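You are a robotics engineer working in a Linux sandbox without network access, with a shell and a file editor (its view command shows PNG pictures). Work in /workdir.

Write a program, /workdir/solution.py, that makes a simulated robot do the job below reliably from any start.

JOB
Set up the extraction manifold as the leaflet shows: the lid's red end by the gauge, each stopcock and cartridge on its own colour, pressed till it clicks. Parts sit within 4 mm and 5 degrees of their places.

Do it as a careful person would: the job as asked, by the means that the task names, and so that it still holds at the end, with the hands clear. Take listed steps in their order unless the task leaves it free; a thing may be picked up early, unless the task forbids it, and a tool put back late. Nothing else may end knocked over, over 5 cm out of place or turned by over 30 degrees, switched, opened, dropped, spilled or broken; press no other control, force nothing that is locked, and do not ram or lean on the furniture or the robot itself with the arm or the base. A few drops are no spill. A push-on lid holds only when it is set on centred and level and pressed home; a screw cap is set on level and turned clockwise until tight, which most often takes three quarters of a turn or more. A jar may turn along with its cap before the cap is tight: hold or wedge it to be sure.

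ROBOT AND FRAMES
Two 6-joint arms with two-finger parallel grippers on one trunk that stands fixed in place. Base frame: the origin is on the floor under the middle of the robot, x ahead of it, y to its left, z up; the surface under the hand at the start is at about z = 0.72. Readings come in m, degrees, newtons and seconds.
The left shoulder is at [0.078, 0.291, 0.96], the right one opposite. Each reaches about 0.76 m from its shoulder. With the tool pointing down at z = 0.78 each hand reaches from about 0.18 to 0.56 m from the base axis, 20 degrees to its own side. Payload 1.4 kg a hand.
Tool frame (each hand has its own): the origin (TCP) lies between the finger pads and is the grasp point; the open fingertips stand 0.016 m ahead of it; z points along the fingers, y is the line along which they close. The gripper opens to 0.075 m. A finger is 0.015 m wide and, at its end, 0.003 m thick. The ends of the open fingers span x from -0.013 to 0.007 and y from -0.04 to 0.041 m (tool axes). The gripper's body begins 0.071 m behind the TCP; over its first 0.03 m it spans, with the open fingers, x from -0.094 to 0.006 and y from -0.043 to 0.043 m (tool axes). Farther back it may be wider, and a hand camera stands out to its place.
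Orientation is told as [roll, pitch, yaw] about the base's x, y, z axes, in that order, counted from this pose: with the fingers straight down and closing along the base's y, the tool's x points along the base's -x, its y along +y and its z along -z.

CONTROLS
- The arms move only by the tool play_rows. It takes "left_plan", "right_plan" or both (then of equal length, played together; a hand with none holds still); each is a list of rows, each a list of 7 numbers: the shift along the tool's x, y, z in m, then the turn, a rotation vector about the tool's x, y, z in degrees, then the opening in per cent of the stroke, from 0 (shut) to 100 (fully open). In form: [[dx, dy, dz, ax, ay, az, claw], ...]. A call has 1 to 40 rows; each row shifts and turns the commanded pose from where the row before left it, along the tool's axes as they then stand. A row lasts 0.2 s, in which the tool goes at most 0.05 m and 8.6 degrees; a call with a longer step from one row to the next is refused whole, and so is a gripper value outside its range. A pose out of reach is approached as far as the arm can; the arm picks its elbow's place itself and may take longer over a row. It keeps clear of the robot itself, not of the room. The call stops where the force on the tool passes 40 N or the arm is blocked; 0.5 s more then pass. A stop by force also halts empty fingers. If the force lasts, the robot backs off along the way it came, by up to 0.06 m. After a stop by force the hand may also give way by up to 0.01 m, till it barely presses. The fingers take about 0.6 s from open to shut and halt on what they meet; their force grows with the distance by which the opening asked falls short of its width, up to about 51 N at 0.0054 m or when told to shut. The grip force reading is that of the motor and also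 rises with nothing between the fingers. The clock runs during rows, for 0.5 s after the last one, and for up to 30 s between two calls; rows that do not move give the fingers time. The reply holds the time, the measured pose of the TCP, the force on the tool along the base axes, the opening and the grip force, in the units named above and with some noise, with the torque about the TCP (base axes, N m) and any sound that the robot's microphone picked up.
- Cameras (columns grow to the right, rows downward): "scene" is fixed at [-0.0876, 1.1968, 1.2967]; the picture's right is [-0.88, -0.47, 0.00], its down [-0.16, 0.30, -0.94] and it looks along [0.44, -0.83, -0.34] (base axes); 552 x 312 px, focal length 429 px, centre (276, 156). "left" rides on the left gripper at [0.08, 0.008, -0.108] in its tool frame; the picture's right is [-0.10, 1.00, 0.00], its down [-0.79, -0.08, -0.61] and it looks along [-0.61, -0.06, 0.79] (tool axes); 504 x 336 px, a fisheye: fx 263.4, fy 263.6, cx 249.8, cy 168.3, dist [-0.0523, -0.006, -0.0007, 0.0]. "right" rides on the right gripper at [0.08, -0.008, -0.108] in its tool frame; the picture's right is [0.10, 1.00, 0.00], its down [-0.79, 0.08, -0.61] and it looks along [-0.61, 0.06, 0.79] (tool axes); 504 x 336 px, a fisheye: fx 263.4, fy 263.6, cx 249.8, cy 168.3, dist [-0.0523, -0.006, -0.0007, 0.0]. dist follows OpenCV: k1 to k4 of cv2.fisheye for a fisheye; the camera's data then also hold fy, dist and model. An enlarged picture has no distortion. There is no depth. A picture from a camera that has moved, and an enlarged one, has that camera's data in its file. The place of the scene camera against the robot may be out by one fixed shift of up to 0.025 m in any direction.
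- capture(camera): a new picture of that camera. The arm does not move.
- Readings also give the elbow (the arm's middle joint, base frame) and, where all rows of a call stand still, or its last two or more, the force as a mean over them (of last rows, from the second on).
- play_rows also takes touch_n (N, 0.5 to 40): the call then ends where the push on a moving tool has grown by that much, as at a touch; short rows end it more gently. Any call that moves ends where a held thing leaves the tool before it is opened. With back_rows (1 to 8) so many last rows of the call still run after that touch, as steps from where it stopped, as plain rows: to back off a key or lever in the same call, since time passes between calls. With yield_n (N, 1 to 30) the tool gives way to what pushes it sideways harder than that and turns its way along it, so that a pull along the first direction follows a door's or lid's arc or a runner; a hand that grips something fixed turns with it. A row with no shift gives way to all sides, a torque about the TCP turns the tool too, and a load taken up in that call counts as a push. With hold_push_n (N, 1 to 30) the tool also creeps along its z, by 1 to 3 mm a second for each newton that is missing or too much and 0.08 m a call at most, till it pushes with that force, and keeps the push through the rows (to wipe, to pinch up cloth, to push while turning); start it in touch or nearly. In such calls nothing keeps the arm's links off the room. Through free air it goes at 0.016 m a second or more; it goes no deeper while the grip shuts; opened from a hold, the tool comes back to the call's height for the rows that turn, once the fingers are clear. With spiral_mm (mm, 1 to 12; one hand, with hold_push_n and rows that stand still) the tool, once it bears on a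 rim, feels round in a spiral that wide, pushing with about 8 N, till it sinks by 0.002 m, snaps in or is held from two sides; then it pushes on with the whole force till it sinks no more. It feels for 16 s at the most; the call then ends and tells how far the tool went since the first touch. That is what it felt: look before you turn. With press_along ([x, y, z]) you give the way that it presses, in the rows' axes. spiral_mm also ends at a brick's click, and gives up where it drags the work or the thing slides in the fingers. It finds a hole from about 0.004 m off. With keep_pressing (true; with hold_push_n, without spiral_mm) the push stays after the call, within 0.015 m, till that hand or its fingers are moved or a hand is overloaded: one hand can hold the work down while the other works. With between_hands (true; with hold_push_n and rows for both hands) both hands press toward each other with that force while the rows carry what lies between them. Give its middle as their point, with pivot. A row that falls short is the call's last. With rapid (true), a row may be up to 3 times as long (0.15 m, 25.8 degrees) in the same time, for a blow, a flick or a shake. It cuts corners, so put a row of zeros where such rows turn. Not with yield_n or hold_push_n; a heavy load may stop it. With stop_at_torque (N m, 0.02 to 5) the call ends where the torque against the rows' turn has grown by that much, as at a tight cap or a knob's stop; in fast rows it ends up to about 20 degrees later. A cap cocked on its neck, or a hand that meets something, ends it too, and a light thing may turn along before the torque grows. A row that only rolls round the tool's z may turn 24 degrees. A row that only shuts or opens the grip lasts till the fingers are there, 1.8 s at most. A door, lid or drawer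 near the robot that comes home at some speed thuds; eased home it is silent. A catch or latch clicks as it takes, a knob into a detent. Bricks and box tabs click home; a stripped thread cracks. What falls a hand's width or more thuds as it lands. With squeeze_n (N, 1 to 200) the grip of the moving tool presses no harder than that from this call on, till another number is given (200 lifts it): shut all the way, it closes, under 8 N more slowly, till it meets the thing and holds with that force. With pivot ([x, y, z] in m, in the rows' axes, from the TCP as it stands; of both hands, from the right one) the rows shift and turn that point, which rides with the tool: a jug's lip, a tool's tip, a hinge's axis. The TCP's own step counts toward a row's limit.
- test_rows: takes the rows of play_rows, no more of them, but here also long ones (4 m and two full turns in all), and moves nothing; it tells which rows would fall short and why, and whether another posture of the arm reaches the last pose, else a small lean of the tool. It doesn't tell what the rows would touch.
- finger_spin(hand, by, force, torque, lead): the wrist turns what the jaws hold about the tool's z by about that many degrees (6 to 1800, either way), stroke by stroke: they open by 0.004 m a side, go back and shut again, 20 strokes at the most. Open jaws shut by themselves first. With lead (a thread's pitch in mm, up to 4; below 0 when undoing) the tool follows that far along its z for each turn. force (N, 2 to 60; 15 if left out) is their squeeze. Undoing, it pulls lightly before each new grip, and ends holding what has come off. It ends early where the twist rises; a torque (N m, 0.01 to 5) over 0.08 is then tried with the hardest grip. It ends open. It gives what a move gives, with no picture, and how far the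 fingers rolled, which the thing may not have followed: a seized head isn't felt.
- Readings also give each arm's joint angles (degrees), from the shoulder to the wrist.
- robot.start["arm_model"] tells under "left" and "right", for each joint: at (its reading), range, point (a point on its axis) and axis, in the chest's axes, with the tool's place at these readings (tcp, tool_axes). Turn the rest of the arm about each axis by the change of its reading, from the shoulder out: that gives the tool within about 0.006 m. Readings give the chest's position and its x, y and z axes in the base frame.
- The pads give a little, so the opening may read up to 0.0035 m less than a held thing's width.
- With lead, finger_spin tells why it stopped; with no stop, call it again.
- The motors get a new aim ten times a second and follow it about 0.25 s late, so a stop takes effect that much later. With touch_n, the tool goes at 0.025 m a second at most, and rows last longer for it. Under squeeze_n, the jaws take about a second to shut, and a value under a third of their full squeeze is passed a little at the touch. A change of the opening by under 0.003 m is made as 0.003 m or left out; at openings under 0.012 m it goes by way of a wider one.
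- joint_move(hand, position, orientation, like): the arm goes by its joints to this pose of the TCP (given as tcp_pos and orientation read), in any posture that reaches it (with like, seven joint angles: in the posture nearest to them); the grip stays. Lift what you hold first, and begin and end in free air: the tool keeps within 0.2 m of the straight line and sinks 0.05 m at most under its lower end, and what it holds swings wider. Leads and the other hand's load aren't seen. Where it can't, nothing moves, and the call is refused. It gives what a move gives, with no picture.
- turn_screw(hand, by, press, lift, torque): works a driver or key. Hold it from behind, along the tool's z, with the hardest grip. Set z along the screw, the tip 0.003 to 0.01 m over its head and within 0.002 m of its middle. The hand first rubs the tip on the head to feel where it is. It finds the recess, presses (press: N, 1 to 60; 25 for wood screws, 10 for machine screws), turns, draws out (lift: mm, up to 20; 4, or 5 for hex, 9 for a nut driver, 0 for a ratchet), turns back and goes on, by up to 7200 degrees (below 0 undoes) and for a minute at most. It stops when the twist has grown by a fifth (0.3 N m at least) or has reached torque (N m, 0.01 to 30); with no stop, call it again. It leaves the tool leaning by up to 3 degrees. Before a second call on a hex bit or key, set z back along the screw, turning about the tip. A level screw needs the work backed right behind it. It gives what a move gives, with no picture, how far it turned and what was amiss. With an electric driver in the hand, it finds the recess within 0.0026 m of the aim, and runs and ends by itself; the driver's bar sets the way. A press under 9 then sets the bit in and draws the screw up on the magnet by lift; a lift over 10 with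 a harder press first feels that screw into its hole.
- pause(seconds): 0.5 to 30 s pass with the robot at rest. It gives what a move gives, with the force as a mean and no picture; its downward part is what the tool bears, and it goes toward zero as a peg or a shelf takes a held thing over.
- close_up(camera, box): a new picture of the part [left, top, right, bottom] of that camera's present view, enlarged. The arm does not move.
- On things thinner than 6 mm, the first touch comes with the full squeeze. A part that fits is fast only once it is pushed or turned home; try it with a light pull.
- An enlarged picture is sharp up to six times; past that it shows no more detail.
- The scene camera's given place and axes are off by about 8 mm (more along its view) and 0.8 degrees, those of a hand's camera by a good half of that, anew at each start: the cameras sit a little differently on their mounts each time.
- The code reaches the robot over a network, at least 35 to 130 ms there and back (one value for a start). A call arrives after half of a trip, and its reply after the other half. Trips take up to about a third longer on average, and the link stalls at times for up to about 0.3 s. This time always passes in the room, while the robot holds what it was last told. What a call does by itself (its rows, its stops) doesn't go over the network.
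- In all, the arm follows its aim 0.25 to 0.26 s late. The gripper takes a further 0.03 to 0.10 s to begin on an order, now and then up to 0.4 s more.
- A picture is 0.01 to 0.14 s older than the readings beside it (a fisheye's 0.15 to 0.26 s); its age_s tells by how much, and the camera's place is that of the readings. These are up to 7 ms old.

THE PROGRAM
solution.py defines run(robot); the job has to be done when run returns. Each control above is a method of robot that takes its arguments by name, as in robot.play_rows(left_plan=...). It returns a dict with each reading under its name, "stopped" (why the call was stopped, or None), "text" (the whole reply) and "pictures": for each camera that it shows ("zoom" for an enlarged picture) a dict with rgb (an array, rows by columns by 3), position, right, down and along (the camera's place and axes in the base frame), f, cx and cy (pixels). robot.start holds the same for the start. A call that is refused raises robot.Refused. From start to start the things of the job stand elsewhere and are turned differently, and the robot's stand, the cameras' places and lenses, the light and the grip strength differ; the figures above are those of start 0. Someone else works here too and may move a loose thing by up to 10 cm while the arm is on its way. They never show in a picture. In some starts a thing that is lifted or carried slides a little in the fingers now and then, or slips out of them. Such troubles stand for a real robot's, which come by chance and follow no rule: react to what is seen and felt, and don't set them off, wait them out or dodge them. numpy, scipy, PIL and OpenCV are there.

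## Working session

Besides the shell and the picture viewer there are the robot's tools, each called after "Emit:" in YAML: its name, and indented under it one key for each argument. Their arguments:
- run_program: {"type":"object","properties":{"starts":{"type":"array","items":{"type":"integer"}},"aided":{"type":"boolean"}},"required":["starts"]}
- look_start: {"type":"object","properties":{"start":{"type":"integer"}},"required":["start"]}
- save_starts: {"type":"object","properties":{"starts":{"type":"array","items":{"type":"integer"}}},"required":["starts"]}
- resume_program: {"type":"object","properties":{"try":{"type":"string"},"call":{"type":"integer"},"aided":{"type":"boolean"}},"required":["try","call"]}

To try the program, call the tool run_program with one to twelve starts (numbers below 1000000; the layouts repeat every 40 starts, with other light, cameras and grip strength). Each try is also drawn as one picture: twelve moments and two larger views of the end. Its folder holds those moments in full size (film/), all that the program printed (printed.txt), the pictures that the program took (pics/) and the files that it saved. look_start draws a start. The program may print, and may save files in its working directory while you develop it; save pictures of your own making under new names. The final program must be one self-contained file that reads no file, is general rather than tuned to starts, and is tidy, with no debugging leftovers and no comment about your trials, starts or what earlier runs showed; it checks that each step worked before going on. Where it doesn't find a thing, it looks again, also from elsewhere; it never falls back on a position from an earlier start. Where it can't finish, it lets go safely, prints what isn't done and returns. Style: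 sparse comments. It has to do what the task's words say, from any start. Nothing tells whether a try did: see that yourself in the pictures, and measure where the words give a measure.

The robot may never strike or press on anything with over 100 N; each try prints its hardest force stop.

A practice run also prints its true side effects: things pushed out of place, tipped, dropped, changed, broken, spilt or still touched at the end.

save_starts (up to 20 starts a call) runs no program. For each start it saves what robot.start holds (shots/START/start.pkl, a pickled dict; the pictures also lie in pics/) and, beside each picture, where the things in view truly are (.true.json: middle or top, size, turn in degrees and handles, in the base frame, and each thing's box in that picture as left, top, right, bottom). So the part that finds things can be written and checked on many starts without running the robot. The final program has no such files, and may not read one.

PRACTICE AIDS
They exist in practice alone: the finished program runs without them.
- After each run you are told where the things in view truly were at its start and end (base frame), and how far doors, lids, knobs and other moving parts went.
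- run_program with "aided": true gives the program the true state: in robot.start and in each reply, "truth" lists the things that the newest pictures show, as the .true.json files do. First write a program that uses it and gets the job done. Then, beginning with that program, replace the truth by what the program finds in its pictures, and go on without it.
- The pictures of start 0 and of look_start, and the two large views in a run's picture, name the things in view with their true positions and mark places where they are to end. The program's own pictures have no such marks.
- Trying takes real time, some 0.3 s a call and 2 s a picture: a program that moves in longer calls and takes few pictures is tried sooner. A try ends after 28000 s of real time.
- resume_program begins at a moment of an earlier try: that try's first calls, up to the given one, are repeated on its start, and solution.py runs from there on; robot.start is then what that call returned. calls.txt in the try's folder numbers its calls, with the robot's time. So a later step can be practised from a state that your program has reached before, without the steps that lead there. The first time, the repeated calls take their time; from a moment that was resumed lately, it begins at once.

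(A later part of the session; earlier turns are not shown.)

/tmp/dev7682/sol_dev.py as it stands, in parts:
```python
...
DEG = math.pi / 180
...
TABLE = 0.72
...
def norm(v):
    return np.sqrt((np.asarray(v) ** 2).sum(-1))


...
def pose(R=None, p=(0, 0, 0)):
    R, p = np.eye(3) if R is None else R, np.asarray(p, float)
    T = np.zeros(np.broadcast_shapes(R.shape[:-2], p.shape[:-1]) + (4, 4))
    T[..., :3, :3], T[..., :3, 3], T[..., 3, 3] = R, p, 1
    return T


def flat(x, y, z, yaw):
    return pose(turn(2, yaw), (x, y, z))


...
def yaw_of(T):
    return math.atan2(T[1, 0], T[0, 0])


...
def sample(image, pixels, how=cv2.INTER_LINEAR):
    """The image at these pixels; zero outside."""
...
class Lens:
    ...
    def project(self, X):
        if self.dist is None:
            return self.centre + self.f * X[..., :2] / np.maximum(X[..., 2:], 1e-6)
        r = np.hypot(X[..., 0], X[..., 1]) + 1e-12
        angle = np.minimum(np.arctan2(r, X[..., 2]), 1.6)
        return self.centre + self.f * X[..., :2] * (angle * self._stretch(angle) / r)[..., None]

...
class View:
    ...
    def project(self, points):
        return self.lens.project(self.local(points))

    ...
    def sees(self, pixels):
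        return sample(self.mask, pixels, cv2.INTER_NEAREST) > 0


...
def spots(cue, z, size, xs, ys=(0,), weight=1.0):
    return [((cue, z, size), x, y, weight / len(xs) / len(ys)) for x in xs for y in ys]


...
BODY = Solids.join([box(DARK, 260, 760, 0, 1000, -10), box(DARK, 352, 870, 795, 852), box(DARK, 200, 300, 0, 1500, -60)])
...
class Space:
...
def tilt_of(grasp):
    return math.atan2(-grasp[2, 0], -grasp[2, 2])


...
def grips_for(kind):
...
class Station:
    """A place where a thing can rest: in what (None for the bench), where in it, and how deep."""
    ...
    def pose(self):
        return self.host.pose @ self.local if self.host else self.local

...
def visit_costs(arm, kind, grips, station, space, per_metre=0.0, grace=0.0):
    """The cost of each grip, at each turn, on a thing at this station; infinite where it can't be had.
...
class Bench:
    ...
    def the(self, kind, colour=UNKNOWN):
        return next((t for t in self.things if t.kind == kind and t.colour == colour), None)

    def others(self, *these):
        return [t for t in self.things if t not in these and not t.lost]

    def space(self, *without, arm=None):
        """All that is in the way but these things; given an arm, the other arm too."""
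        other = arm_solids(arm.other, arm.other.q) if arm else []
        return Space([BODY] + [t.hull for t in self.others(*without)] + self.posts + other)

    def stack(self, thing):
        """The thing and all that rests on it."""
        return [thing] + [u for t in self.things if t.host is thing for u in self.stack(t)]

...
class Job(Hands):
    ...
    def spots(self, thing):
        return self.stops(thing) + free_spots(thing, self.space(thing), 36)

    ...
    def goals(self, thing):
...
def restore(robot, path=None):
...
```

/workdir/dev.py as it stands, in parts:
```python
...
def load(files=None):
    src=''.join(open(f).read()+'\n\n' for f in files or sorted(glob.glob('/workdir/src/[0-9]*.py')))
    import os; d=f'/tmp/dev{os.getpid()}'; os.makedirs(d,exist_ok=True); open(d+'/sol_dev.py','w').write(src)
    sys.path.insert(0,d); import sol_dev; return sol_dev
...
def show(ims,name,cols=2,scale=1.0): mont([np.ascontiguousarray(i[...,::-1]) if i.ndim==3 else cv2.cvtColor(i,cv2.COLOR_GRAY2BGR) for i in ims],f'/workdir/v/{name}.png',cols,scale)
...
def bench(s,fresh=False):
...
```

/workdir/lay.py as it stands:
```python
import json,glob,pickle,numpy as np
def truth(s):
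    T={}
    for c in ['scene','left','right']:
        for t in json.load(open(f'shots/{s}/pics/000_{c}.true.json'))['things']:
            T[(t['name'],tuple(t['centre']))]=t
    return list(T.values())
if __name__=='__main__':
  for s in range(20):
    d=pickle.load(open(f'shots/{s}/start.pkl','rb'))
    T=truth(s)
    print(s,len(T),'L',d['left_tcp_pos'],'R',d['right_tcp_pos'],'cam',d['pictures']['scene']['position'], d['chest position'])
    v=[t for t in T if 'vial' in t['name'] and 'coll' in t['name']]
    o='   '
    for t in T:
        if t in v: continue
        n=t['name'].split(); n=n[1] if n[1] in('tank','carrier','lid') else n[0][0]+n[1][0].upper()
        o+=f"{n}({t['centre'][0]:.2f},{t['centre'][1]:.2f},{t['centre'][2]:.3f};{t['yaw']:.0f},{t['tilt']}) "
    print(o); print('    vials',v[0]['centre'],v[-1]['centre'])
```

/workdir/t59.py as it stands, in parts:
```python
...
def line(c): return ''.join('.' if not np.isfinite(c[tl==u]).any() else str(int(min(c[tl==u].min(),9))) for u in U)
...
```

```bash
cd /workdir && for s in 0 9 6 1 2; do echo S$s; grep -h "rim \|tilting\|SEATED lid\|shut 0.02[5-9]\|hold lid\|sight lid\|sight tank" runs/018_start$s/log.txt | sed 's/  */ /g; s/\[ /[/g; s/ \]/]/g' | awk '{t=substr($1,2,length($1)-2)+0; if(t>250) print}' | cut -c1-130 | head -36; done
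```

```text
S0
[369] shut 0.0279 [0.58 0. 0.81] -0.1991
[371] fit42 hold lid q0.64 [-0.45 0.88 0.75] [0.31 -0.4 0.19]
[408] shut 0.0277 [0.28 -0. 0.65] 0.2196
[410] fit45 hold lid q0.74 [0.13 -0.65 -0.2] [0.15 0.58 -0.13]
[419] fit46 sight lid q0.74 0.75/618 0.72/289 [0.03 0.02 0.01] [0.07 -0.16 0.04]
[419] fit46 sight tank q0.50 0.51/169 [1.6 1.26 -4.16] [-0.65 0.83 0.46]
[421] fit47 sight lid q0.75 0.76/613 0.74/289 [-0.02 -0. -0.03] [-0.01 0.07 -0.]
[421] fit47 sight tank q0.53 0.55/168 [0.02 -0.81 -0.08] [-0.49 0.62 0.61]
[423] fit48 sight lid q0.74 0.75/611 0.73/289 [-0.02 0. -0.03] [-0.01 0.04 0.]
[423] fit48 sight tank q0.54 0.56/174 [0.27 -0.16 -0.2] [-0.28 0.35 0.34]
[427] rim [0.95 1.46 3.22]
[436] tilting 1 -1 [0.96 -6.07 10.56] [3. 0.9 -0.14]
[438] tilting 1 -1 [23.64 -19.71 17.09] [0.93 -3.76 0.01]
[440] tilting 1 -1 [19.93 -18.17 9.38] [-3.66 -4.68 0.04]
[441] tilting 1 -1 [17.81 -16.26 7.73] [-3.22 -4.2 -0.16]
[452] tilting -1 -1 [9.74 -4.6 9.13] [3.46 -3.67 -0.51]
[453] tilting -1 -1 [-15.06 -5.67 7.56] [4.28 0.68 -0.71]
[455] tilting -1 -1 [-14.09 -4.24 4.27] [0.82 1.81 -0.46]
[457] tilting -1 -1 [-13.72 -2.74 4.11] [0.56 1.92 -0.4]
[466] tilting -1 1 [6.75 1.91 11.41] [-4.2 -3.04 0.62]
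[467] tilting -1 1 [-4.65 0.63 8.39] [-4.82 -1.23 -0.7]
[469] tilting -1 1 [-4.78 1.2 1.14] [0.39 0.58 -1.14]
[470] tilting -1 1 [-2.92 -0.27 0.16] [0.37 0.34 -1.05]
[477] fit49 sight lid q0.78 0.77/595 0.81/315 [0.51 -1.24 1.34] [1.04 -0.95 -1.2]
[477] fit49 sight tank q0.52 0.53/234 [-1.01 -1.78 1.58] [0.21 -0.12 0.6]
[477] SEATED lid [1.93 0.97 -0.19] [0.83 -0.8 -1.81]
[537] fit56 sight lid q0.64 0.68/784 0.59/417 [0.67 -2.58 0.19] [0.72 -0.09 0.86]
[543] fit57 sight lid q0.66 0.68/764 0.61/417 [-0.02 1.61 -0.1] [0.06 -0.03 0.92]
[556] fit58 sight lid q0.65 0.68/786 0.60/495 [0.34 0.81 0.51] [-0.15 -0.16 -0.05]
[586] fit62 sight lid q0.67 0.72/714 0.63/589 [0.79 -0.07 1.01] [0.57 -0.15 -1.2]
[630] fit66 sight lid q0.64 0.70/635 0.55/413 [0.98 -1.43 1.12] [0.07 0.46 -0.76]
[636] fit67 sight lid q0.61 0.68/656 0.50/410 [-0.4 0.93 0.16] [0.07 -0.22 -0.85]
[651] fit68 sight lid q0.58 0.67/762 0.42/426 [0.4 0.15 1.03] [0.02 -0.12 0.07]
[678] fit72 sight lid q0.65 0.61/606 0.70/443 [1.31 -1.36 0.46] [-0.13 -0.01 0.94]
[680] fit73 sight lid q0.64 0.61/595 0.68/446 [-0.14 -0.19 0.2] [0.04 -0.08 -0.04]
[722] fit77 sight lid q0.64 0.56/560 0.75/402 [0.55 -1.31 0.04] [-0.08 -0.07 0.03]
S9
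[471] shut 0.0293 [0.06 -0. 0.15] 0.0385
[473] fit51 hold lid q0.78 [-0.04 0.88 -4.71] [0.18 5.14 -0.32]
[492] fit52 sight lid q0.65 0.66/676 0.64/325 [0.07 -0.12 0.05] [-0.09 -0.25 0.01]
[492] fit52 sight tank q0.48 0.50/162 [0.06 2.89 -4.01] [0.42 0.17 0.3]
[496] rim [0.15 -2.99 3.63]
[505] tilting -1 1 [4.8 7.85 8.96] [0.05 -0.38 0.73]
[506] tilting -1 1 [-4.5 8.21 9.44] [0.33 0.92 0.96]
[508] tilting -1 1 [-8.18 10.42 9.45] [2.57 2.06 0.64]
[510] tilting -1 1 [-6.51 10.84 8.06] [2.66 1.81 0.35]
[518] tilting -1 -1 [0.51 -5.01 7.03] [3.36 -1.55 -0.01]
[519] tilting -1 -1 [-3.19 -3.17 4.87] [4.33 -1.18 0.56]
[521] tilting -1 -1 [-2.79 -4.13 3.79] [0.03 -0.55 0.49]
[522] tilting -1 -1 [0.35 -1.97 3.4] [0.02 -0.66 0.19]
[530] tilting 1 -1 [-5.69 -4.25 5.92] [3.55 2.31 0.53]
[531] tilting 1 -1 [3.36 -3.12 3.47] [3.9 1.28 -0.2]
[533] tilting 1 -1 [3.61 -3.17 3.84] [-0.45 -0.4 -0.29]
[534] tilting 1 -1 [0.72 -0.85 3.6] [0.07 -0.18 -0.25]
[543] tilting 1 1 [-2.78 0.91 9.11] [-2.53 2.9 -0.31]
[545] tilting 1 1 [3.28 1.27 5.55] [-2.69 1.99 -0.33]
[546] tilting 1 1 [4.13 2.06 4.32] [0.38 0.57 0.07]
[548] tilting 1 1 [0.86 -0.37 2.98] [0.39 0.57 0.35]
[551] fit53 sight lid q0.68 0.71/613 0.64/331 [-0.83 -0.18 0.23] [-1.29 3.43 0.53]
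[551] fit53 sight tank q0.53 0.55/171 [-3.93 1.21 0.02] [0.3 0.67 0.82]
[553] fit54 sight lid q0.67 0.70/662 0.64/331 [0.02 -0.02 0.03] [0.05 0. -0.03]
[553] fit54 sight tank q0.53 0.55/171 [0.52 -0.52 0.27] [0.2 0.32 0.12]
[557] rim [0.62 -3.72 -0.1]
[566] tilting -1 1 [1.41 25.11 10.58] [0.83 -1.17 -0.09]
[567] tilting -1 1 [-6.66 23.79 9.04] [0.76 0.15 0.44]
[569] tilting -1 1 [-8.91 21.89 9.76] [5.04 2. 0.8]
[570] tilting -1 1 [-7.83 19.99 8.22] [4.74 1.79 0.77]
[579] tilting 1 -1 [-5.39 -3.71 4.78] [3.92 2.01 -0.01]
[580] tilting 1 -1 [0.73 -2.39 4.24] [4.33 1.64 -0.63]
[582] tilting 1 -1 [-0.16 -2.42 0.62] [0.01 0.09 -0.33]
[583] tilting 1 -1 [-1.49 -0.38 0.8] [-0.18 0.1 -0.12]
[590] fit55 sight lid q0.73 0.76/558 0.68/291 [0.47 0.74 0.25] [-0.59 -1.18 -0.01]
[590] fit55 sight tank q0.57 0.58/195 [-2.56 -0.75 1.49] [0.11 0.04 -0.37]
S6
[474] shut 0.0293 [0.36 -0. 0.3] -0.4849
[476] fit56 hold lid q0.41 [0.47 -1.23 -3.74] [-0.01 1.8 0.25]
[510] shut 0.0277 [-1.19 0. -2.21] 0.3271
[512] fit59 hold lid q0.70 [-1.2 -0.18 -2.54] [-0.76 0.1 -0.06]
[523] fit60 sight lid q0.69 0.68/652 0.72/356 [0.01 0.09 -0.01] [0.01 0.04 0.01]
[523] fit60 sight tank q0.74 0.77/111 [-3.41 -1.16 -0.37] [0.36 0.4 1.84]
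[525] fit61 sight lid q0.68 0.66/643 0.72/356 [0.02 -0. -0.06] [0.04 -0.02 0.01]
[525] fit61 sight tank q0.73 0.76/111 [4.62 -0.62 0.29] [-0.19 0.25 -0.06]
[526] fit62 sight lid q0.70 0.69/642 0.72/356 [-0.01 -0.01 0.01] [-0.02 -0.01 -0.01]
[526] fit62 sight tank q0.72 0.76/117 [-2.98 0.79 -3.07] [0.19 0.31 0.08]
[531] rim [0.31 1.07 2.87]
[538] tilting 1 1 [-6.65 3.31 8.43] [-4.11 2.5 -0.72]
[540] tilting 1 1 [4.22 1.35 6.18] [-4.54 1.19 0.14]
[541] tilting 1 1 [4.16 2.27 2.62] [-0. -0.58 -0.07]
[543] tilting 1 1 [1.17 1.74 0.75] [0.31 0.03 -0.28]
[548] fit63 sight lid q0.73 0.70/631 0.81/298 [-0.16 -1.39 1.64] [-0.54 -1.28 -0.4]
[548] fit63 sight tank q0.75 0.79/103 [1.62 -0.24 -3.95] [-0.05 0.05 -0.2]
[548] SEATED lid [-1.26 1.67 5.55] [-1.33 0.5 -0.2]
[581] fit67 sight lid q0.64 0.63/622 0.71/166 [-3.11 -0.23 -5.49] [-0.35 -0.67 0.37]
[587] fit68 sight lid q0.61 0.62/572 0.61/286 [1.76 -0.14 0.59] [0.21 1.01 -0.58]
[597] fit69 sight lid q0.70 0.66/519 0.77/317 [-5.01 3.25 -1.84] [0.04 0.1 0.5]
[628] fit73 sight lid q0.75 0.73/457 0.79/278 [1.28 -2.13 -4.87] [0.2 -0.48 -0.06]
[634] fit74 sight lid q0.75 0.73/435 0.79/317 [0.42 0.64 -0.25] [0.03 0.03 -0.05]
[676] fit78 sight lid q0.71 0.69/599 0.73/460 [-1.44 0.42 -4.28] [-0.07 -0.43 0.75]
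[680] fit79 sight lid q0.73 0.71/605 0.76/434 [0.71 -0.97 -0.39] [-0.14 -0.11 -0.39]
[694] fit80 sight lid q0.65 0.68/670 0.63/449 [1.71 -1.52 -0.44] [-0.12 -0.49 -0.75]
[717] fit84 sight lid q0.67 0.68/640 0.67/415 [-0.38 -0.88 -5.3] [0.24 0.82 0.38]
[722] fit85 sight lid q0.69 0.70/631 0.67/424 [-0.2 0.64 0.76] [0.22 0.16 0.01]
[804] fit93 sight lid q0.76 0.72/563 0.98/120 [2.12 -2.22 -4.8] [-0.5 -0.35 -0.]
[807] fit94 sight lid q0.73 0.72/572 0.82/142 [0.91 0.31 -0.02] [-0.06 -0.07 -0.46]
[821] fit95 sight lid q0.72 0.68/537 0.83/244 [-0.51 -0.07 0.97] [0.07 -1.37 0.17]
[838] fit99 sight lid q0.70 0.69/659 0.73/525 [-1.1 -0.18 -5.18] [0.22 1.26 0.19]
[844] fit100 sight lid q0.70 0.68/666 0.74/535 [-0.87 -0.13 0.64] [-0.02 0.2 0.21]
[930] fit110 sight lid q0.72 0.80/483 0.66/491 [0.43 0.69 -5.51] [0.43 -0.4 0.63]
[932] fit111 sight lid q0.72 0.79/487 0.67/538 [-1.29 -1.45 1.2] [-0.16 0.19 -0.31]
[1022] fit121 sight lid q0.71 0.75/412 0.68/487 [-0.06 0.13 -5.13] [-0.42 -0.2 -0.4]
S1
[396] shut 0.0296 [0.73 0. -0.88] -0.3673
[398] fit49 hold lid q0.47 [-0.18 2.18 -0.68] [0.7 2.78 -0.4]
[414] fit50 sight lid q0.37 0.33/577 0.44/346 [-0.42 -0.04 1.27] [-0.03 -0.45 0.]
[414] fit50 sight tank q0.48 0.50/192 0.34/19 [7.47 -4.46 5.06] [1.04 -0.66 -0.95]
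[416] fit51 sight lid q0.66 0.74/553 0.54/346 [-0.3 0.09 -5.02] [-0.16 2.86 -0.09]
[416] fit51 sight tank q0.51 0.50/201 0.74/21 [-4.99 5.45 -3.] [0.45 0.5 0.78]
[418] fit52 sight lid q0.66 0.74/546 0.54/344 [0.32 0.05 -0.25] [-0.04 0.12 -0.06]
[418] fit52 sight tank q0.52 0.51/200 0.73/19 [-0.26 0.24 0.05] [0.43 0.1 -0.15]
[422] rim [-4.08 1.13 -2.46]
[429] tilting -1 1 [1.41 2.02 9.47] [-3.63 -1.51 -0.42]
[431] tilting -1 1 [-3.56 2.46 9.54] [-4.51 -0.99 -0.79]
[432] tilting -1 1 [-3.51 2.43 1.96] [-0.16 0.53 -0.61]
[434] tilting -1 1 [0.44 -0.74 0.24] [0.14 0.26 -0.12]
[439] fit53 sight lid q0.69 0.78/599 0.54/304 [-2.31 -0.85 1.19] [-1.34 -0.22 -0.09]
[439] fit53 sight tank q0.56 0.57/206 0.00/1 [-2.74 -2.46 -4.01] [0.46 -0.06 -0.55]
[439] SEATED lid [-0.51 -1.82 5.15] [1.79 0.16 0.46]
[466] fit57 sight lid q0.67 0.74/302 0.61/256 [-0.87 -1.1 -4.91] [-0.59 0.32 -0.06]
[469] fit58 sight lid q0.67 0.77/285 0.58/288 [-0.37 -0.22 -0.25] [-0.19 -0.1 -0.4]
[478] fit59 sight lid q0.67 0.69/406 0.66/366 [-3.37 -2.67 -1.13] [-0.03 -0.12 1.09]
[509] fit63 sight lid q0.73 0.73/389 0.73/443 [-0.62 -1.56 -3.24] [0.59 0.7 -0.55]
[578] fit70 sight lid q0.69 0.69/389 0.70/421 [-1.14 -0.81 -4.12] [-0.18 -0.11 -0.26]
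[583] fit71 sight lid q0.72 0.74/345 0.71/408 [0.9 -1.42 -0.31] [-0.1 -0.13 0.45]
[593] fit72 sight lid q0.62 0.66/552 0.59/477 [-2.24 -0.1 -1.05] [-0. 0.26 0.5]
[620] fit76 sight lid q0.63 0.67/553 0.60/438 [-2. -2.94 -3.26] [0.38 -0.24 -0.57]
[622] fit77 sight lid q0.67 0.69/597 0.64/448 [0.61 0.03 -0.31] [-0.01 -0.22 0.15]
[665] fit81 sight lid q0.61 0.65/557 0.57/478 [-0.99 -1.37 -5.23] [0.1 -0.33 -0.36]
[669] fit82 sight lid q0.64 0.67/534 0.61/461 [1.45 1.32 -0.17] [0.28 -0.19 -0.66]
[678] fit83 sight lid q0.56 0.65/581 0.46/472 [-0.7 0.94 0.12] [-0.07 0.21 -0.62]
[704] fit87 sight lid q0.66 0.66/556 0.66/524 [-0.51 -0.19 -3.49] [-0.4 0.4 1.86]
[750] fit91 sight lid q0.57 0.59/586 0.56/515 [0.34 -1.65 -4.51] [0.16 -0.25 -0.76]
[760] fit92 sight lid q0.60 0.59/686 0.61/564 [-1.54 0.11 -0.67] [-0.1 0.02 0.17]
[826] fit100 sight lid q0.66 0.67/629 0.64/536 [-0.45 -0.11 -3.45] [0.2 0.07 0.58]
[828] fit101 sight lid q0.64 0.66/656 0.63/534 [-0.57 -0.96 -0.74] [-0.14 0.21 -0.47]
[833] fit102 sight lid q0.66 0.68/654 0.63/544 [0.39 0.09 0.19] [0.09 -0.08 0.11]
[878] fit106 sight lid q0.58 0.62/524 0.54/433 [-0.47 -2.1 -4.14] [-0.18 -0.41 -0.42]
[880] fit107 sight lid q0.59 0.64/526 0.53/408 [0.08 0.21 0.11] [0.13 -0.06 0.05]
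S2
[323] shut 0.028 [0.62 -0. -0.57] 0.5136
[324] fit40 hold lid q0.64 [-0.95 -0.11 -0.34] [0.01 0.2 0.22]
[340] fit41 sight lid q0.69 0.72/574 0.63/323 [-1.83 0.59 -7.43] [0.15 6.4 0.45]
[340] fit41 sight tank q0.54 0.56/178 [2.77 -2.42 2.5] [0.67 -0.18 0.78]
[342] fit42 sight lid q0.68 0.72/593 0.62/321 [0.04 -0.04 -0.01] [0.04 -0.13 -0.02]
[342] fit42 sight tank q0.54 0.55/189 [-2.49 2.13 0.84] [0.29 -0.06 0.42]
[346] rim [-3.97 0.38 -3.11]
[355] tilting 1 -1 [-2.66 -3.17 10.46] [3.9 2.31 0.06]
[356] tilting 1 -1 [2.27 -3.55 8.3] [3.84 1.79 -0.05]
[358] tilting 1 -1 [3.05 -3.56 2.22] [-0.15 1.04 -0.21]
[360] tilting 1 -1 [0.11 -0.67 1.47] [0.03 0.94 -0.45]
[365] fit43 sight lid q0.74 0.76/621 0.73/315 [0.75 -0.08 1.76] [-0.54 0.13 -1.09]
[365] fit43 sight tank q0.58 0.59/246 [0.7 -0.93 1.31] [0.37 -0.11 -0.35]
[365] SEATED lid [-0.05 -1.03 0.43] [0.92 -0.16 -0.74]
[400] fit47 sight lid q0.66 0.69/473 0.64/435 [0.33 -2.06 1.86] [-0.31 0.48 -0.13]
[406] fit48 sight lid q0.67 0.69/454 0.65/421 [-0.48 0.06 0.2] [-0.08 0.2 -0.03]
[473] fit55 sight lid q0.67 0.69/485 0.66/436 [1.56 0.11 0.27] [0.41 -0.68 -0.3]
[484] fit56 sight lid q0.62 0.65/550 0.59/459 [0.97 0.44 -0.16] [0.18 0.14 -0.73]
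[509] fit61 sight lid q0.63 0.70/529 0.55/497 [1.76 -0.97 2.41] [-0.19 0. 0.97]
[559] fit65 sight lid q0.60 0.64/390 0.57/457 [2.4 -0.47 0.25] [-0.04 -0.22 -0.7]
[569] fit66 sight lid q0.57 0.60/540 0.56/469 [-1.09 -0.12 0.19] [0.17 0.07 -0.37]
[596] fit70 sight lid q0.63 0.71/575 0.53/515 [-0.12 -1.84 1.81] [-0.2 -0.03 0.66]
[608] fit71 sight lid q0.64 0.65/579 0.63/424 [1.42 1.22 -0.79] [-0.17 0.25 0.37]
[613] fit72 sight lid q0.65 0.66/528 0.64/406 [0.52 0.16 0.04] [0.07 -0.13 -0.19]
[623] fit73 sight lid q0.60 0.62/651 0.56/442 [-0.57 -0.54 0.27] [-0.08 0.42 0.13]
[646] fit77 sight lid q0.61 0.68/556 0.54/533 [1.67 -1.01 1.52] [0.03 -0.24 0.04]
[650] fit78 sight lid q0.61 0.68/558 0.54/484 [-0.46 -0.03 -0.38] [0.1 -0.09 0.12]
[690] fit82 sight lid q0.57 0.57/406 0.57/290 [1.04 -2.12 0.59] [0.81 -0.35 -0.17]
[696] fit83 sight lid q0.58 0.62/376 0.52/235 [-0.54 0.81 0.41] [-0.11 -0.06 0.43]
[707] fit84 sight lid q0.58 0.57/479 0.61/198 [0.77 2.8 0.52] [0.53 0.26 -0.93]
[928] fit108 sight lid q0.61 0.70/637 0.51/478 [1.38 -1.11 2.13] [-0.94 0.28 0.3]
[933] fit109 sight lid q0.62 0.70/632 0.51/494 [0.02 0.41 0.26] [0.06 -0.16 0.04]
[972] fit113 sight lid q0.57 0.65/564 0.49/492 [1.99 -0.58 1.31] [-0.39 -0.1 0.37]
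[1053] fit121 sight lid q0.70 0.70/526 0.71/329 [1.94 0.76 0.55] [-0.06 -0.07 -0.34]
[1058] fit122 sight lid q0.69 0.69/530 0.69/334 [0.19 -0.46 0.11] [-0.11 0.03 -0.05]
[1068] fit123 sight lid q0.63 0.66/535 0.58/217 [0.88 -5.13 -0.52] [0.29 0.27 -0.76]
```

```bash
cd /workdir && cat > t70.py <<'E'
from dev import *
for s in range(20):
    B=bench(s); o=f"{s:2d} "
    for k in('tank','carrier','lid','vial rack','stopcock rack','cartridge rack'):
        t=B.the(k); o+=f"{k[0]+k[-1]}({t.pose[0,3]:.2f},{t.pose[1,3]:5.2f},{yaw_of(t.pose)/DEG:4.0f}) " if t else k+' none '
    P=np.concatenate([t.corners for t in B.things]); o+=f" minx {P[:,0].min():.3f} y {P[:,1].min():.2f} {P[:,1].max():.2f}"
    print(o)
E
python3 t70.py
```

```text
 0 tk(0.52, 0.14,   1) cr(0.52, 0.35,  83) ld(0.63,-0.12, 140) vk(0.33, 0.35, 101) sk(0.36,-0.12,  90) ck(0.46,-0.09,  91)  minx 0.280 y -0.34 0.47
 1 tk(0.47, 0.17, 179) cr(0.56, 0.49, 105) ld(0.68,-0.02, -91) vk(0.41, 0.46,  73) sk(0.38,-0.05,  92) ck(0.48,-0.07,  92)  minx 0.264 y -0.21 0.61
 2 tk(0.42, 0.14, 175) cr(0.54, 0.44,  87) ld(0.64,-0.19,-168) vk(0.40, 0.37, 120) sk(0.37,-0.13,  90) ck(0.47,-0.14,  87)  minx 0.274 y -0.33 0.55
 3 tk(0.44, 0.22, 160) cr(0.56, 0.51,  89) ld(0.65,-0.08,  -9) vk(0.43, 0.54,  85) sk(0.37,-0.03,  89) ck(0.47,-0.05,  89)  minx 0.286 y -0.24 0.66
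 4 tk(0.45, 0.14, 177) cr(0.54, 0.47,  76) ld(0.65,-0.15,   4) vk(0.38, 0.40,  73) sk(0.36,-0.12,  90) ck(0.45,-0.14,  90)  minx 0.273 y -0.34 0.59
 5 tk(0.48, 0.19,  -8) cr(0.59, 0.52, 103) ld(0.63,-0.17, -69) vk(0.44, 0.41,  74) sk(0.37,-0.12,  92) ck(0.48,-0.10,  92)  minx 0.248 y -0.32 0.64
 6 tk(0.54, 0.10,  90) cr(0.58, 0.39,  97) ld(0.65,-0.21, -99) vk(0.41, 0.34, 102) sk(0.41,-0.18,  90) ck(0.51,-0.18,  93)  minx 0.322 y -0.39 0.51
 7 tk(0.44, 0.23,   2) cr(0.54, 0.44,  85) ld(0.64,-0.11,-154) vk(0.40, 0.45,  89) sk(0.36,-0.11,  91) ck(0.47,-0.10,  91)  minx 0.269 y -0.26 0.57
 8 tk(0.57,-0.04,  94) cr(0.55, 0.32,  15) ld(0.68,-0.39, -85) vk(0.37, 0.20,  90) sk(0.40,-0.33,  90) ck(0.49,-0.34,  84)  minx 0.308 y -0.52 0.39
 9 tk(0.51,-0.05, -88) cr(0.54, 0.22, 101) ld(0.68,-0.36,  92) vk(0.29, 0.21,  88) sk(0.36,-0.32,  92) ck(0.46,-0.34,  92)  minx 0.262 y -0.52 0.34
10 tk(0.43, 0.24,-174) cr(0.53, 0.53,  91) ld(0.61,-0.10, -53) vk(0.40, 0.54,  79) sk(0.35,-0.03,  90) ck(0.45,-0.05,  90)  minx 0.267 y -0.23 0.66
11 tk(0.47, 0.16,-180) cr(0.59, 0.51,  79) ld(0.63,-0.10,-111) vk(0.37, 0.45,  63) sk(0.37,-0.02,  90) ck(0.48,-0.03,  90)  minx 0.273 y -0.23 0.63Traceback (most recent call last):
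  File "/workdir/t70.py", line 3, in <module>
    B=bench(s); o=f"{s:2d} "
  File "/workdir/dev.py", line 49, in bench
    A,V=survey(s); B=Bench.__new__(Bench); B.robot=None; B.arms=list(A.values()); B.things=[]; B.posts=[]; B.arms[0].other,B.arms[1].other=B.arms[::-1]
        ~~~~~~^^^
  File "/workdir/dev.py", line 11, in survey
    log,start=pickle.load(open(f'/workdir/runs/{run}_start{s}/survey.pkl','rb'))
                          ~~~~^^^^^^^^^^^^^^^^^^^^^^^^^^^^^^^^^^^^^^^^^^^^^^^^^
FileNotFoundError: [Errno 2] No such file or directory: '/workdir/runs/009_start12/survey.pkl'
```

```bash
cd /workdir && cat > t71.py <<'E'
from dev import *
ims=[]
for s in range(12):
    B=bench(s); T=flat(0.42,0.05,TABLE,math.pi/2)
    acc=0;w=0
    X,Y=np.meshgrid(np.arange(0.62,-0.52,-0.003),np.arange(0.72,0.12,-0.003)); P=np.stack([Y,X,0*X+TABLE],-1)
    L=[]
    for v in B.views:
        px=v.project(P); ok=v.sees(px)&(norm(P-v.eye)<.6); im=sample(v.rgb,px).astype(float); im[~ok]=np.nan; L.append(im)
    im=np.nan_to_num(np.nanmedian(L,0)).astype(np.uint8)
    for x in (.2,.25,.3): cv2.line(im,(0,int((.72-x)/.003)),(12,int((.72-x)/.003)),(255,0,0),1); cv2.line(im,(200,int((.72-x)/.003)),(212,int((.72-x)/.003)),(255,0,0),1)
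    cv2.putText(im,str(s),(5,20),0,.7,(255,255,0),2); ims.append(im)
show(ims,'a',4,1)
E
python3 t71.py 2>/dev/null
```

```text
(no output)
```

View /workdir/v/a.png

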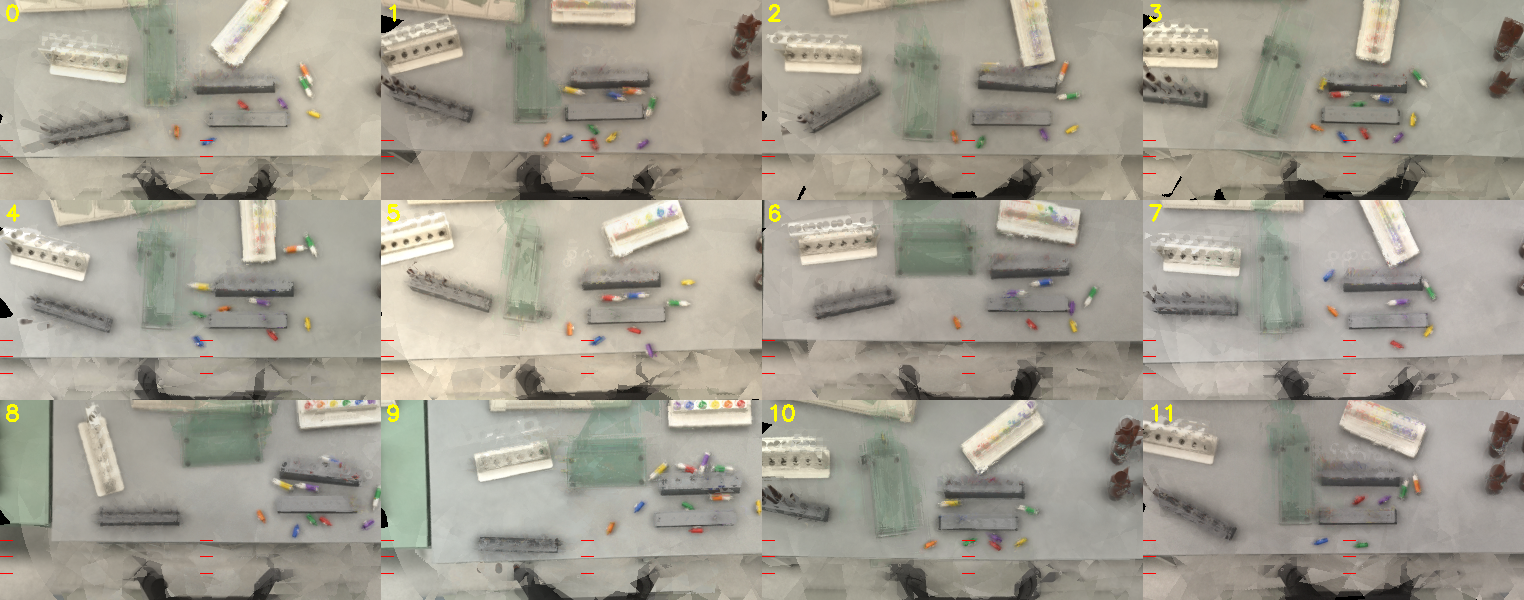

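```bash
cd /workdir && python3 lay.py | sed -n '37,60p' | grep -v "^1\|vials" | cut -c1-110
```

```text
   tank(0.49,0.11,0.779;-91,0) carrier(0.48,0.43,0.753;128,0) lid(0.58,-0.22,0.736;-119,0) rS(0.24,-0.26,0.728
   tank(0.59,0.03,0.779;-110,0) carrier(0.51,0.36,0.753;-109,0) lid(0.67,-0.31,0.736;-99,0) rS(0.35,-0.23,0.72
   tank(0.59,0.12,0.779;-91,0) carrier(0.53,0.40,0.753;-96,0) lid(0.74,-0.22,0.736;-114,0) rS(0.37,-0.22,0.728
   tank(0.47,0.19,0.779;166,0) carrier(0.58,0.47,0.753;-81,0) lid(0.65,-0.12,0.736;-97,0) rS(0.30,-0.17,0.728;
   tank(0.47,0.28,0.779;176,0) carrier(0.59,0.56,0.753;-96,0) lid(0.67,-0.01,0.736;-81,0) rS(0.32,-0.01,0.728;
   tank(0.53,0.08,0.779;-82,0) carrier(0.51,0.38,0.753;-112,0) lid(0.59,-0.23,0.736;-89,0) rS(0.25,-0.20,0.726
   tank(0.45,0.26,0.779;13,0) carrier(0.56,0.58,0.753;-80,0) lid(0.69,-0.02,0.736;-116,0) rS(0.32,-0.02,0.726;
   tank(0.56,0.14,0.779;76,0) carrier(0.54,0.43,0.753;87,0) lid(0.59,-0.19,0.736;-86,0) rS(0.31,-0.20,0.728;-1
```

```bash
cd /workdir && cat > t72.py <<'E'
from dev import *
B=bench(8); tank=B.the('tank')
for kind in 'carrier','lid':
  G=grips_for(kind); lean=np.round(np.arcsin(abs(G.pose[:,2,1]))/DEG); tilt=np.array([abs(math.asin(g[0,2]))/DEG for g in G.pose]).round()
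  for x,y,yaw in (0.54,0.1,90),(0.57,-.04,94),(0.59,-.04,94),(0.57,.03,70),(0.59,.03,70),(0.59,.03,90),(0.57,.12,89),(0.59,.12,89),(.6,.08,110),(.61,0,90):
    tank.pose=flat(x,y,TABLE,yaw*DEG); sp=Space([BODY,tank.hull]); o=f"{kind} {x} {y} {yaw}: "
    for drop in ((0,.01,.02,.03,.04) if kind=='carrier' else (0,)):
        st=Station(tank,flat(0,0,.009+drop,0),.109-drop) if kind=='carrier' else Station(tank,flat(0,0,.109,0),.009)
        C=np.array([visit_costs(a,kind,G,st,sp)[:,0] for a in B.arms])
        o+=f" | d{drop*100:.0f}"
        for l in 0,6,12,18:
            c=np.where(lean==l,C,np.inf)
            if np.isfinite(c.min()):
                a,g=np.unravel_index(c.argmin(),c.shape); o+=f" {l}:{'lr'[a]}{tilt[g]:.0f}={c.min():.0f}"
    print(o)
E
python3 t72.py; python3 - <<'E'
import pickle,glob,numpy as np
for s in (6,8,9):
    d=pickle.load(open(sorted(glob.glob(f'/workdir/runs/018_start{s}/cp_3*.pkl')+glob.glob(f'/workdir/runs/018_start{s}/cp_4*.pkl'),key=lambda f:float(f.split('cp_')[1][:-4]))[0],'rb'))
    print(s,[t['pose'][:3,3].round(3) for t in d['things'] if t['kind']=='tank'],[a['base'][:3,3].round(3) for a in d['arms']])
E
grep -h "seat .* tank" runs/018_start{6,9}/log.txt | head
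```

```text
carrier 0.54 0.1 90:  | d0 0:l40=1 6:l30=5 | d1 0:l40=1 6:l20=1 12:l10=5 | d2 0:l50=0 6:l30=0 12:l10=1 18:l20=3 | d3 0:l50=0 6:r55=0 12:l20=0 18:l10=0 | d4 0:l50=0 6:r55=0 12:r55=0 18:r40=0
carrier 0.57 -0.04 94:  | d0 | d1 0:l55=2 6:l50=3 | d2 0:l55=1 6:l50=1 12:r40=2 18:r20=3 | d3 0:l55=1 6:l55=0 12:l50=0 18:r20=0 | d4 0:l55=1 6:l55=0 12:l55=0 18:l40=0
carrier 0.59 -0.04 94:  | d0 | d1 | d2 6:l55=2 12:l50=8 18:r30=5 | d3 6:l55=1 12:l50=0 18:r40=1 | d4 6:l55=1 12:l55=0 18:l50=0
carrier 0.57 0.03 70:  | d0 0:r40=2 6:r40=7 | d1 0:r50=0 6:r40=2 | d2 0:r50=0 6:r40=0 12:r40=2 18:r30=4 | d3 0:r55=0 6:r50=0 12:r40=0 18:r30=0 | d4 0:r55=0 6:r55=0 12:r55=0 18:r30=0
carrier 0.59 0.03 70:  | d0 0:r50=4 | d1 0:r50=0 6:r50=3 | d2 0:r50=0 6:r50=1 12:r40=2 | d3 0:r55=0 6:r50=0 12:r40=0 18:r40=1 | d4 0:r55=0 6:r55=0 12:r55=0 18:r40=0
carrier 0.59 0.03 90:  | d0 | d1 | d2 6:l55=3 12:l40=3 18:l30=5 | d3 6:l55=2 12:l50=0 18:l30=1 | d4 6:l55=2 12:l55=0 18:r50=0
carrier 0.57 0.12 89:  | d0 6:l40=8 | d1 6:l40=3 12:l10=7 | d2 6:l40=1 12:l30=1 18:l20=3 | d3 6:l55=0 12:l30=0 18:l10=0 | d4 6:l55=0 12:l30=0 18:r55=0
carrier 0.59 0.12 89:  | d0 | d1 | d2 12:l30=1 18:l20=3 | d3 12:l40=1 18:l20=0 | d4 12:l50=0 18:l20=0
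carrier 0.6 0.08 110:  | d0 0:l40=1 6:l40=7 | d1 0:l50=0 6:l40=2 | d2 0:l50=0 6:l40=0 12:l30=1 18:l20=3 | d3 0:l55=0 6:l50=0 12:l30=0 18:l30=0 | d4 0:l55=0 6:l55=0 12:l55=0 18:l30=0
carrier 0.61 0 90:  | d0 | d1 | d2 | d3 18:l50=3 | d4 18:l55=0
lid 0.54 0.1 90:  | d0 0:l40=0 6:r55=0 12:r50=0 18:r50=0
lid 0.57 -0.04 94:  | d0 0:l55=0 6:l55=0 12:l50=0 18:l40=0
lid 0.59 -0.04 94:  | d0 6:l55=0 12:l55=0 18:l50=0
lid 0.57 0.03 70:  | d0 0:r55=0 6:r55=0 12:r55=0 18:r55=0
lid 0.59 0.03 70:  | d0 0:r55=0 6:r55=0 12:r55=0 18:r50=0
lid 0.59 0.03 90:  | d0 6:l55=0 12:r55=0 18:r50=0
lid 0.57 0.12 89:  | d0 0:l55=1 6:l40=0 12:r55=0 18:r55=0
lid 0.59 0.12 89:  | d0 6:l50=1 12:l40=0 18:l20=0
lid 0.6 0.08 110:  | d0 0:l50=0 6:l55=0 12:l55=0 18:l30=0
lid 0.61 0 90:  | d0 12:l55=1 18:l50=0
6 [array([0.539, 0.103, 0.72 ])] [array([ 0.01 ,  0.   , -0.001]), array([ 0.012,  0.003, -0.002])]
[101] seat 1.023 tank 0 0
[159] seat 2.408 tank 0 0.02
[476] seat 0.2024 tank 105 0
[512] seat 0.4159 tank 0 0
[523] seat 0.2732 tank 0 0
[525] seat 0.2758 tank 0 0
[69] seat 1.464 tank 180 0
[473] seat 2.754 tank 0 0
[550] seat 3.223 tank 0 0
[551] seat 0.3504 tank 0 0Traceback (most recent call last):
  File "<stdin>", line 3, in <module>
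IndexError: list index out of range
```

```bash
cd /workdir && ls runs/018_start8/*.pkl && cat > t73.py <<'E'
from dev import *
import sol_dev as M
J=restore(None,glob.glob('/workdir/runs/018_start8/cp_*.pkl')[0])
for a in J.arms: a.gap=.075
c=J.the('carrier'); tank=J.the('tank'); print(tank.pose[:3,3],yaw_of(tank.pose)/DEG,c.pose[:3,3],[a.base[:3,3] for a in J.arms],[a.offset/DEG for a in J.arms])
G=grips_for('carrier'); sp=J.space(c)
for g in J.goals(c):
    C=np.array([visit_costs(a,'carrier',G,g,sp)[:,0] for a in J.arms]); print(g.drop,[( 'lr'[a],round(math.asin(G.pose[i][0,2])/DEG),round(math.asin(G.pose[i][2,1])/DEG),round(tilt_of(G.pose[i])/DEG),round(C[a,i],1)) for a,i in np.argwhere(np.isfinite(C)) if abs(G.pose[i][0,3])<.012][:14])
S=J.spots(c); print(len(S),[(s.pose[:2,3].round(2),round(yaw_of(s.pose)/DEG)) for s in S])
E
python3 t73.py
```

```text
runs/018_start8/cp_51.7.pkl
runs/018_start8/fits.pkl
runs/018_start8/moves.pkl
[ 0.57 -0.04  0.72] 93.77207877100156 [0.55 0.32 0.72] [array([ 0.01,  0.  , -0.  ]), array([ 0.01,  0.  , -0.  ])] [array([ 0.72, -0.19,  0.25,  0.99,  0.65,  0.9 ]), array([-0.76, -0.33,  0.45,  1.97, -0.63, -3.71])]
0 []
0 []
0.01 []
0.01 []
0.02 [('r', 0, 18, 0, np.float64(5.7)), ('r', 20, -18, 20, np.float64(3.9)), ('r', 30, -18, 30, np.float64(4.5))]
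0.02 [('r', 0, 18, 0, np.float64(5.7)), ('r', -20, -18, 20, np.float64(3.9)), ('r', -30, -18, 30, np.float64(4.5))]
0.03 [('l', -40, 18, 40, np.float64(2.9)), ('r', 20, 12, -20, np.float64(3.5)), ('r', 10, 18, -10, np.float64(1.2)), ('r', 0, 18, 0, np.float64(1.8)), ('r', 20, -18, 20, np.float64(1.3)), ('r', 30, -18, 30, np.float64(0.5)), ('r', 40, -18, 40, np.float64(2.9)), ('r', 40, -12, 40, np.float64(2.3))]
0.03 [('l', 40, 18, 40, np.float64(2.9)), ('r', -20, 12, -20, np.float64(3.5)), ('r', -10, 18, -10, np.float64(1.2)), ('r', 0, 18, 0, np.float64(1.8)), ('r', -20, -18, 20, np.float64(1.3)), ('r', -30, -18, 30, np.float64(0.5)), ('r', -40, -12, 40, np.float64(2.3)), ('r', -40, -18, 40, np.float64(2.9))]
36 [(array([0.37, 0.  ]), 0), (array([0.37, 0.  ]), 180), (array([0.37, 0.  ]), 150), (array([0.37, 0.  ]), -150), (array([0.37, 0.  ]), -30), (array([0.37, 0.  ]), 30), (array([ 0.34, -0.05]), 60), (array([ 0.34, -0.05]), -120), (array([ 0.37, -0.07]), 0), (array([ 0.37, -0.07]), 180), (array([ 0.39, -0.07]), -30), (array([ 0.39, -0.07]), 150), (array([ 0.42, -0.05]), 120), (array([ 0.42, -0.05]), -60), (array([ 0.37, -0.07]), -150), (array([ 0.37, -0.07]), 30), (array([ 0.29, -0.05]), 90), (array([ 0.29, -0.05]), -90), (array([ 0.29, -0.12]), -90), (array([ 0.29, -0.12]), 90), (array([0.49, 0.23]), -90), (array([0.49, 0.23]), 90), (array([0.52, 0.23]), 60), (array([0.52, 0.23]), -120), (array([0.52, 0.25]), 120), (array([0.52, 0.25]), -60), (array([0.57, 0.25]), 90), (array([0.57, 0.25]), -90), (array([0.49, 0.3 ]), 90), (array([0.49, 0.3 ]), -90), (array([0.54, 0.25]), -150), (array([0.54, 0.25]), 30), (array([0.59, 0.25]), 60), (array([0.59, 0.25]), -120), (array([0.49, 0.33]), 120), (array([0.49, 0.33]), -60)]
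```

```bash
cd /workdir && cat >> t73.py <<'E'
print('---', [(p.pose[0,:3,3].round(2),round(p.pose[0,2,3]+p.size[0,2],2)) for p in J.posts if p.pose[0,0,3]<.75 and abs(p.pose[0,1,3])<.4])
g=J.goals(c)[4]
for name,sp in ('bare',Space([BODY,tank.hull])),('things',Space([BODY]+[t.hull for t in J.others(c)])):
    C=np.array([visit_costs(a,'carrier',G,g,sp)[:,0] for a in J.arms]); print(name,[( 'lr'[a],round(math.asin(G.pose[i][0,2])/DEG),round(math.asin(G.pose[i][2,1])/DEG),round(G.pose[i][0,3]*1000),round(C[a,i],1)) for a,i in np.argwhere(np.isfinite(C))][:40])
E
python3 t73.py | sed -n '/---/,$p' | sed 's/np.float64//g'
```

```text
--- [(array([ 0.48, -0.33,  0.73]), (0.76)), (array([ 0.48, -0.36,  0.73]), (0.76)), (array([ 0.51, -0.27,  0.75]), (0.81)), (array([0.72, 0.  , 0.76]), (0.82)), (array([0.72, 0.18, 0.75]), (0.81)), (array([0.72, 0.15, 0.75]), (0.81)), (array([0.69, 0.21, 0.73]), (0.75)), (array([0.72, 0.21, 0.75]), (0.81)), (array([ 0.72, -0.03,  0.76]), (0.82)), (array([ 0.72, -0.06,  0.76]), (0.82)), (array([0.72, 0.12, 0.75]), (0.8)), (array([0.69, 0.  , 0.74]), (0.77)), (array([ 0.69, -0.12,  0.74]), (0.78)), (array([ 0.72, -0.09,  0.76]), (0.82)), (array([ 0.72, -0.18,  0.75]), (0.81)), (array([ 0.51, -0.33,  0.73]), (0.76)), (array([0.72, 0.09, 0.75]), (0.81)), (array([0.69, 0.12, 0.73]), (0.75)), (array([0.72, 0.03, 0.75]), (0.81)), (array([0.72, 0.06, 0.75]), (0.8))]
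bare [('l', -40, 12, 28, (3.0)), ('l', -50, 12, 30, (7.8)), ('l', -50, 6, 30, (1.5)), ('l', -55, 12, 30, (8.7)), ('l', -55, 6, 30, (1.5)), ('r', 0, 18, -18, (4.9)), ('r', 20, -18, -25, (3.3)), ('r', 30, -18, -27, (4.5)), ('r', 40, -12, -28, (2.1)), ('r', 50, -12, -30, (7.9)), ('r', 55, -12, -30, (8.8)), ('r', 55, -6, -30, (2.9)), ('r', 0, 18, 2, (5.7)), ('r', 20, -18, -5, (3.9)), ('r', 30, -18, -7, (4.5)), ('r', 30, -18, 13, (4.5))]
things [('l', -40, 12, 28, (3.0)), ('l', -50, 12, 30, (7.8)), ('l', -50, 6, 30, (1.5)), ('l', -55, 12, 30, (8.7)), ('l', -55, 6, 30, (1.5)), ('r', 0, 18, -18, (4.9)), ('r', 20, -18, -25, (3.3)), ('r', 30, -18, -27, (4.5)), ('r', 40, -12, -28, (2.1)), ('r', 50, -12, -30, (7.9)), ('r', 55, -12, -30, (8.8)), ('r', 55, -6, -30, (2.9)), ('r', 0, 18, 2, (5.7)), ('r', 20, -18, -5, (3.9)), ('r', 30, -18, -7, (4.5)), ('r', 30, -18, 13, (4.5))]
```

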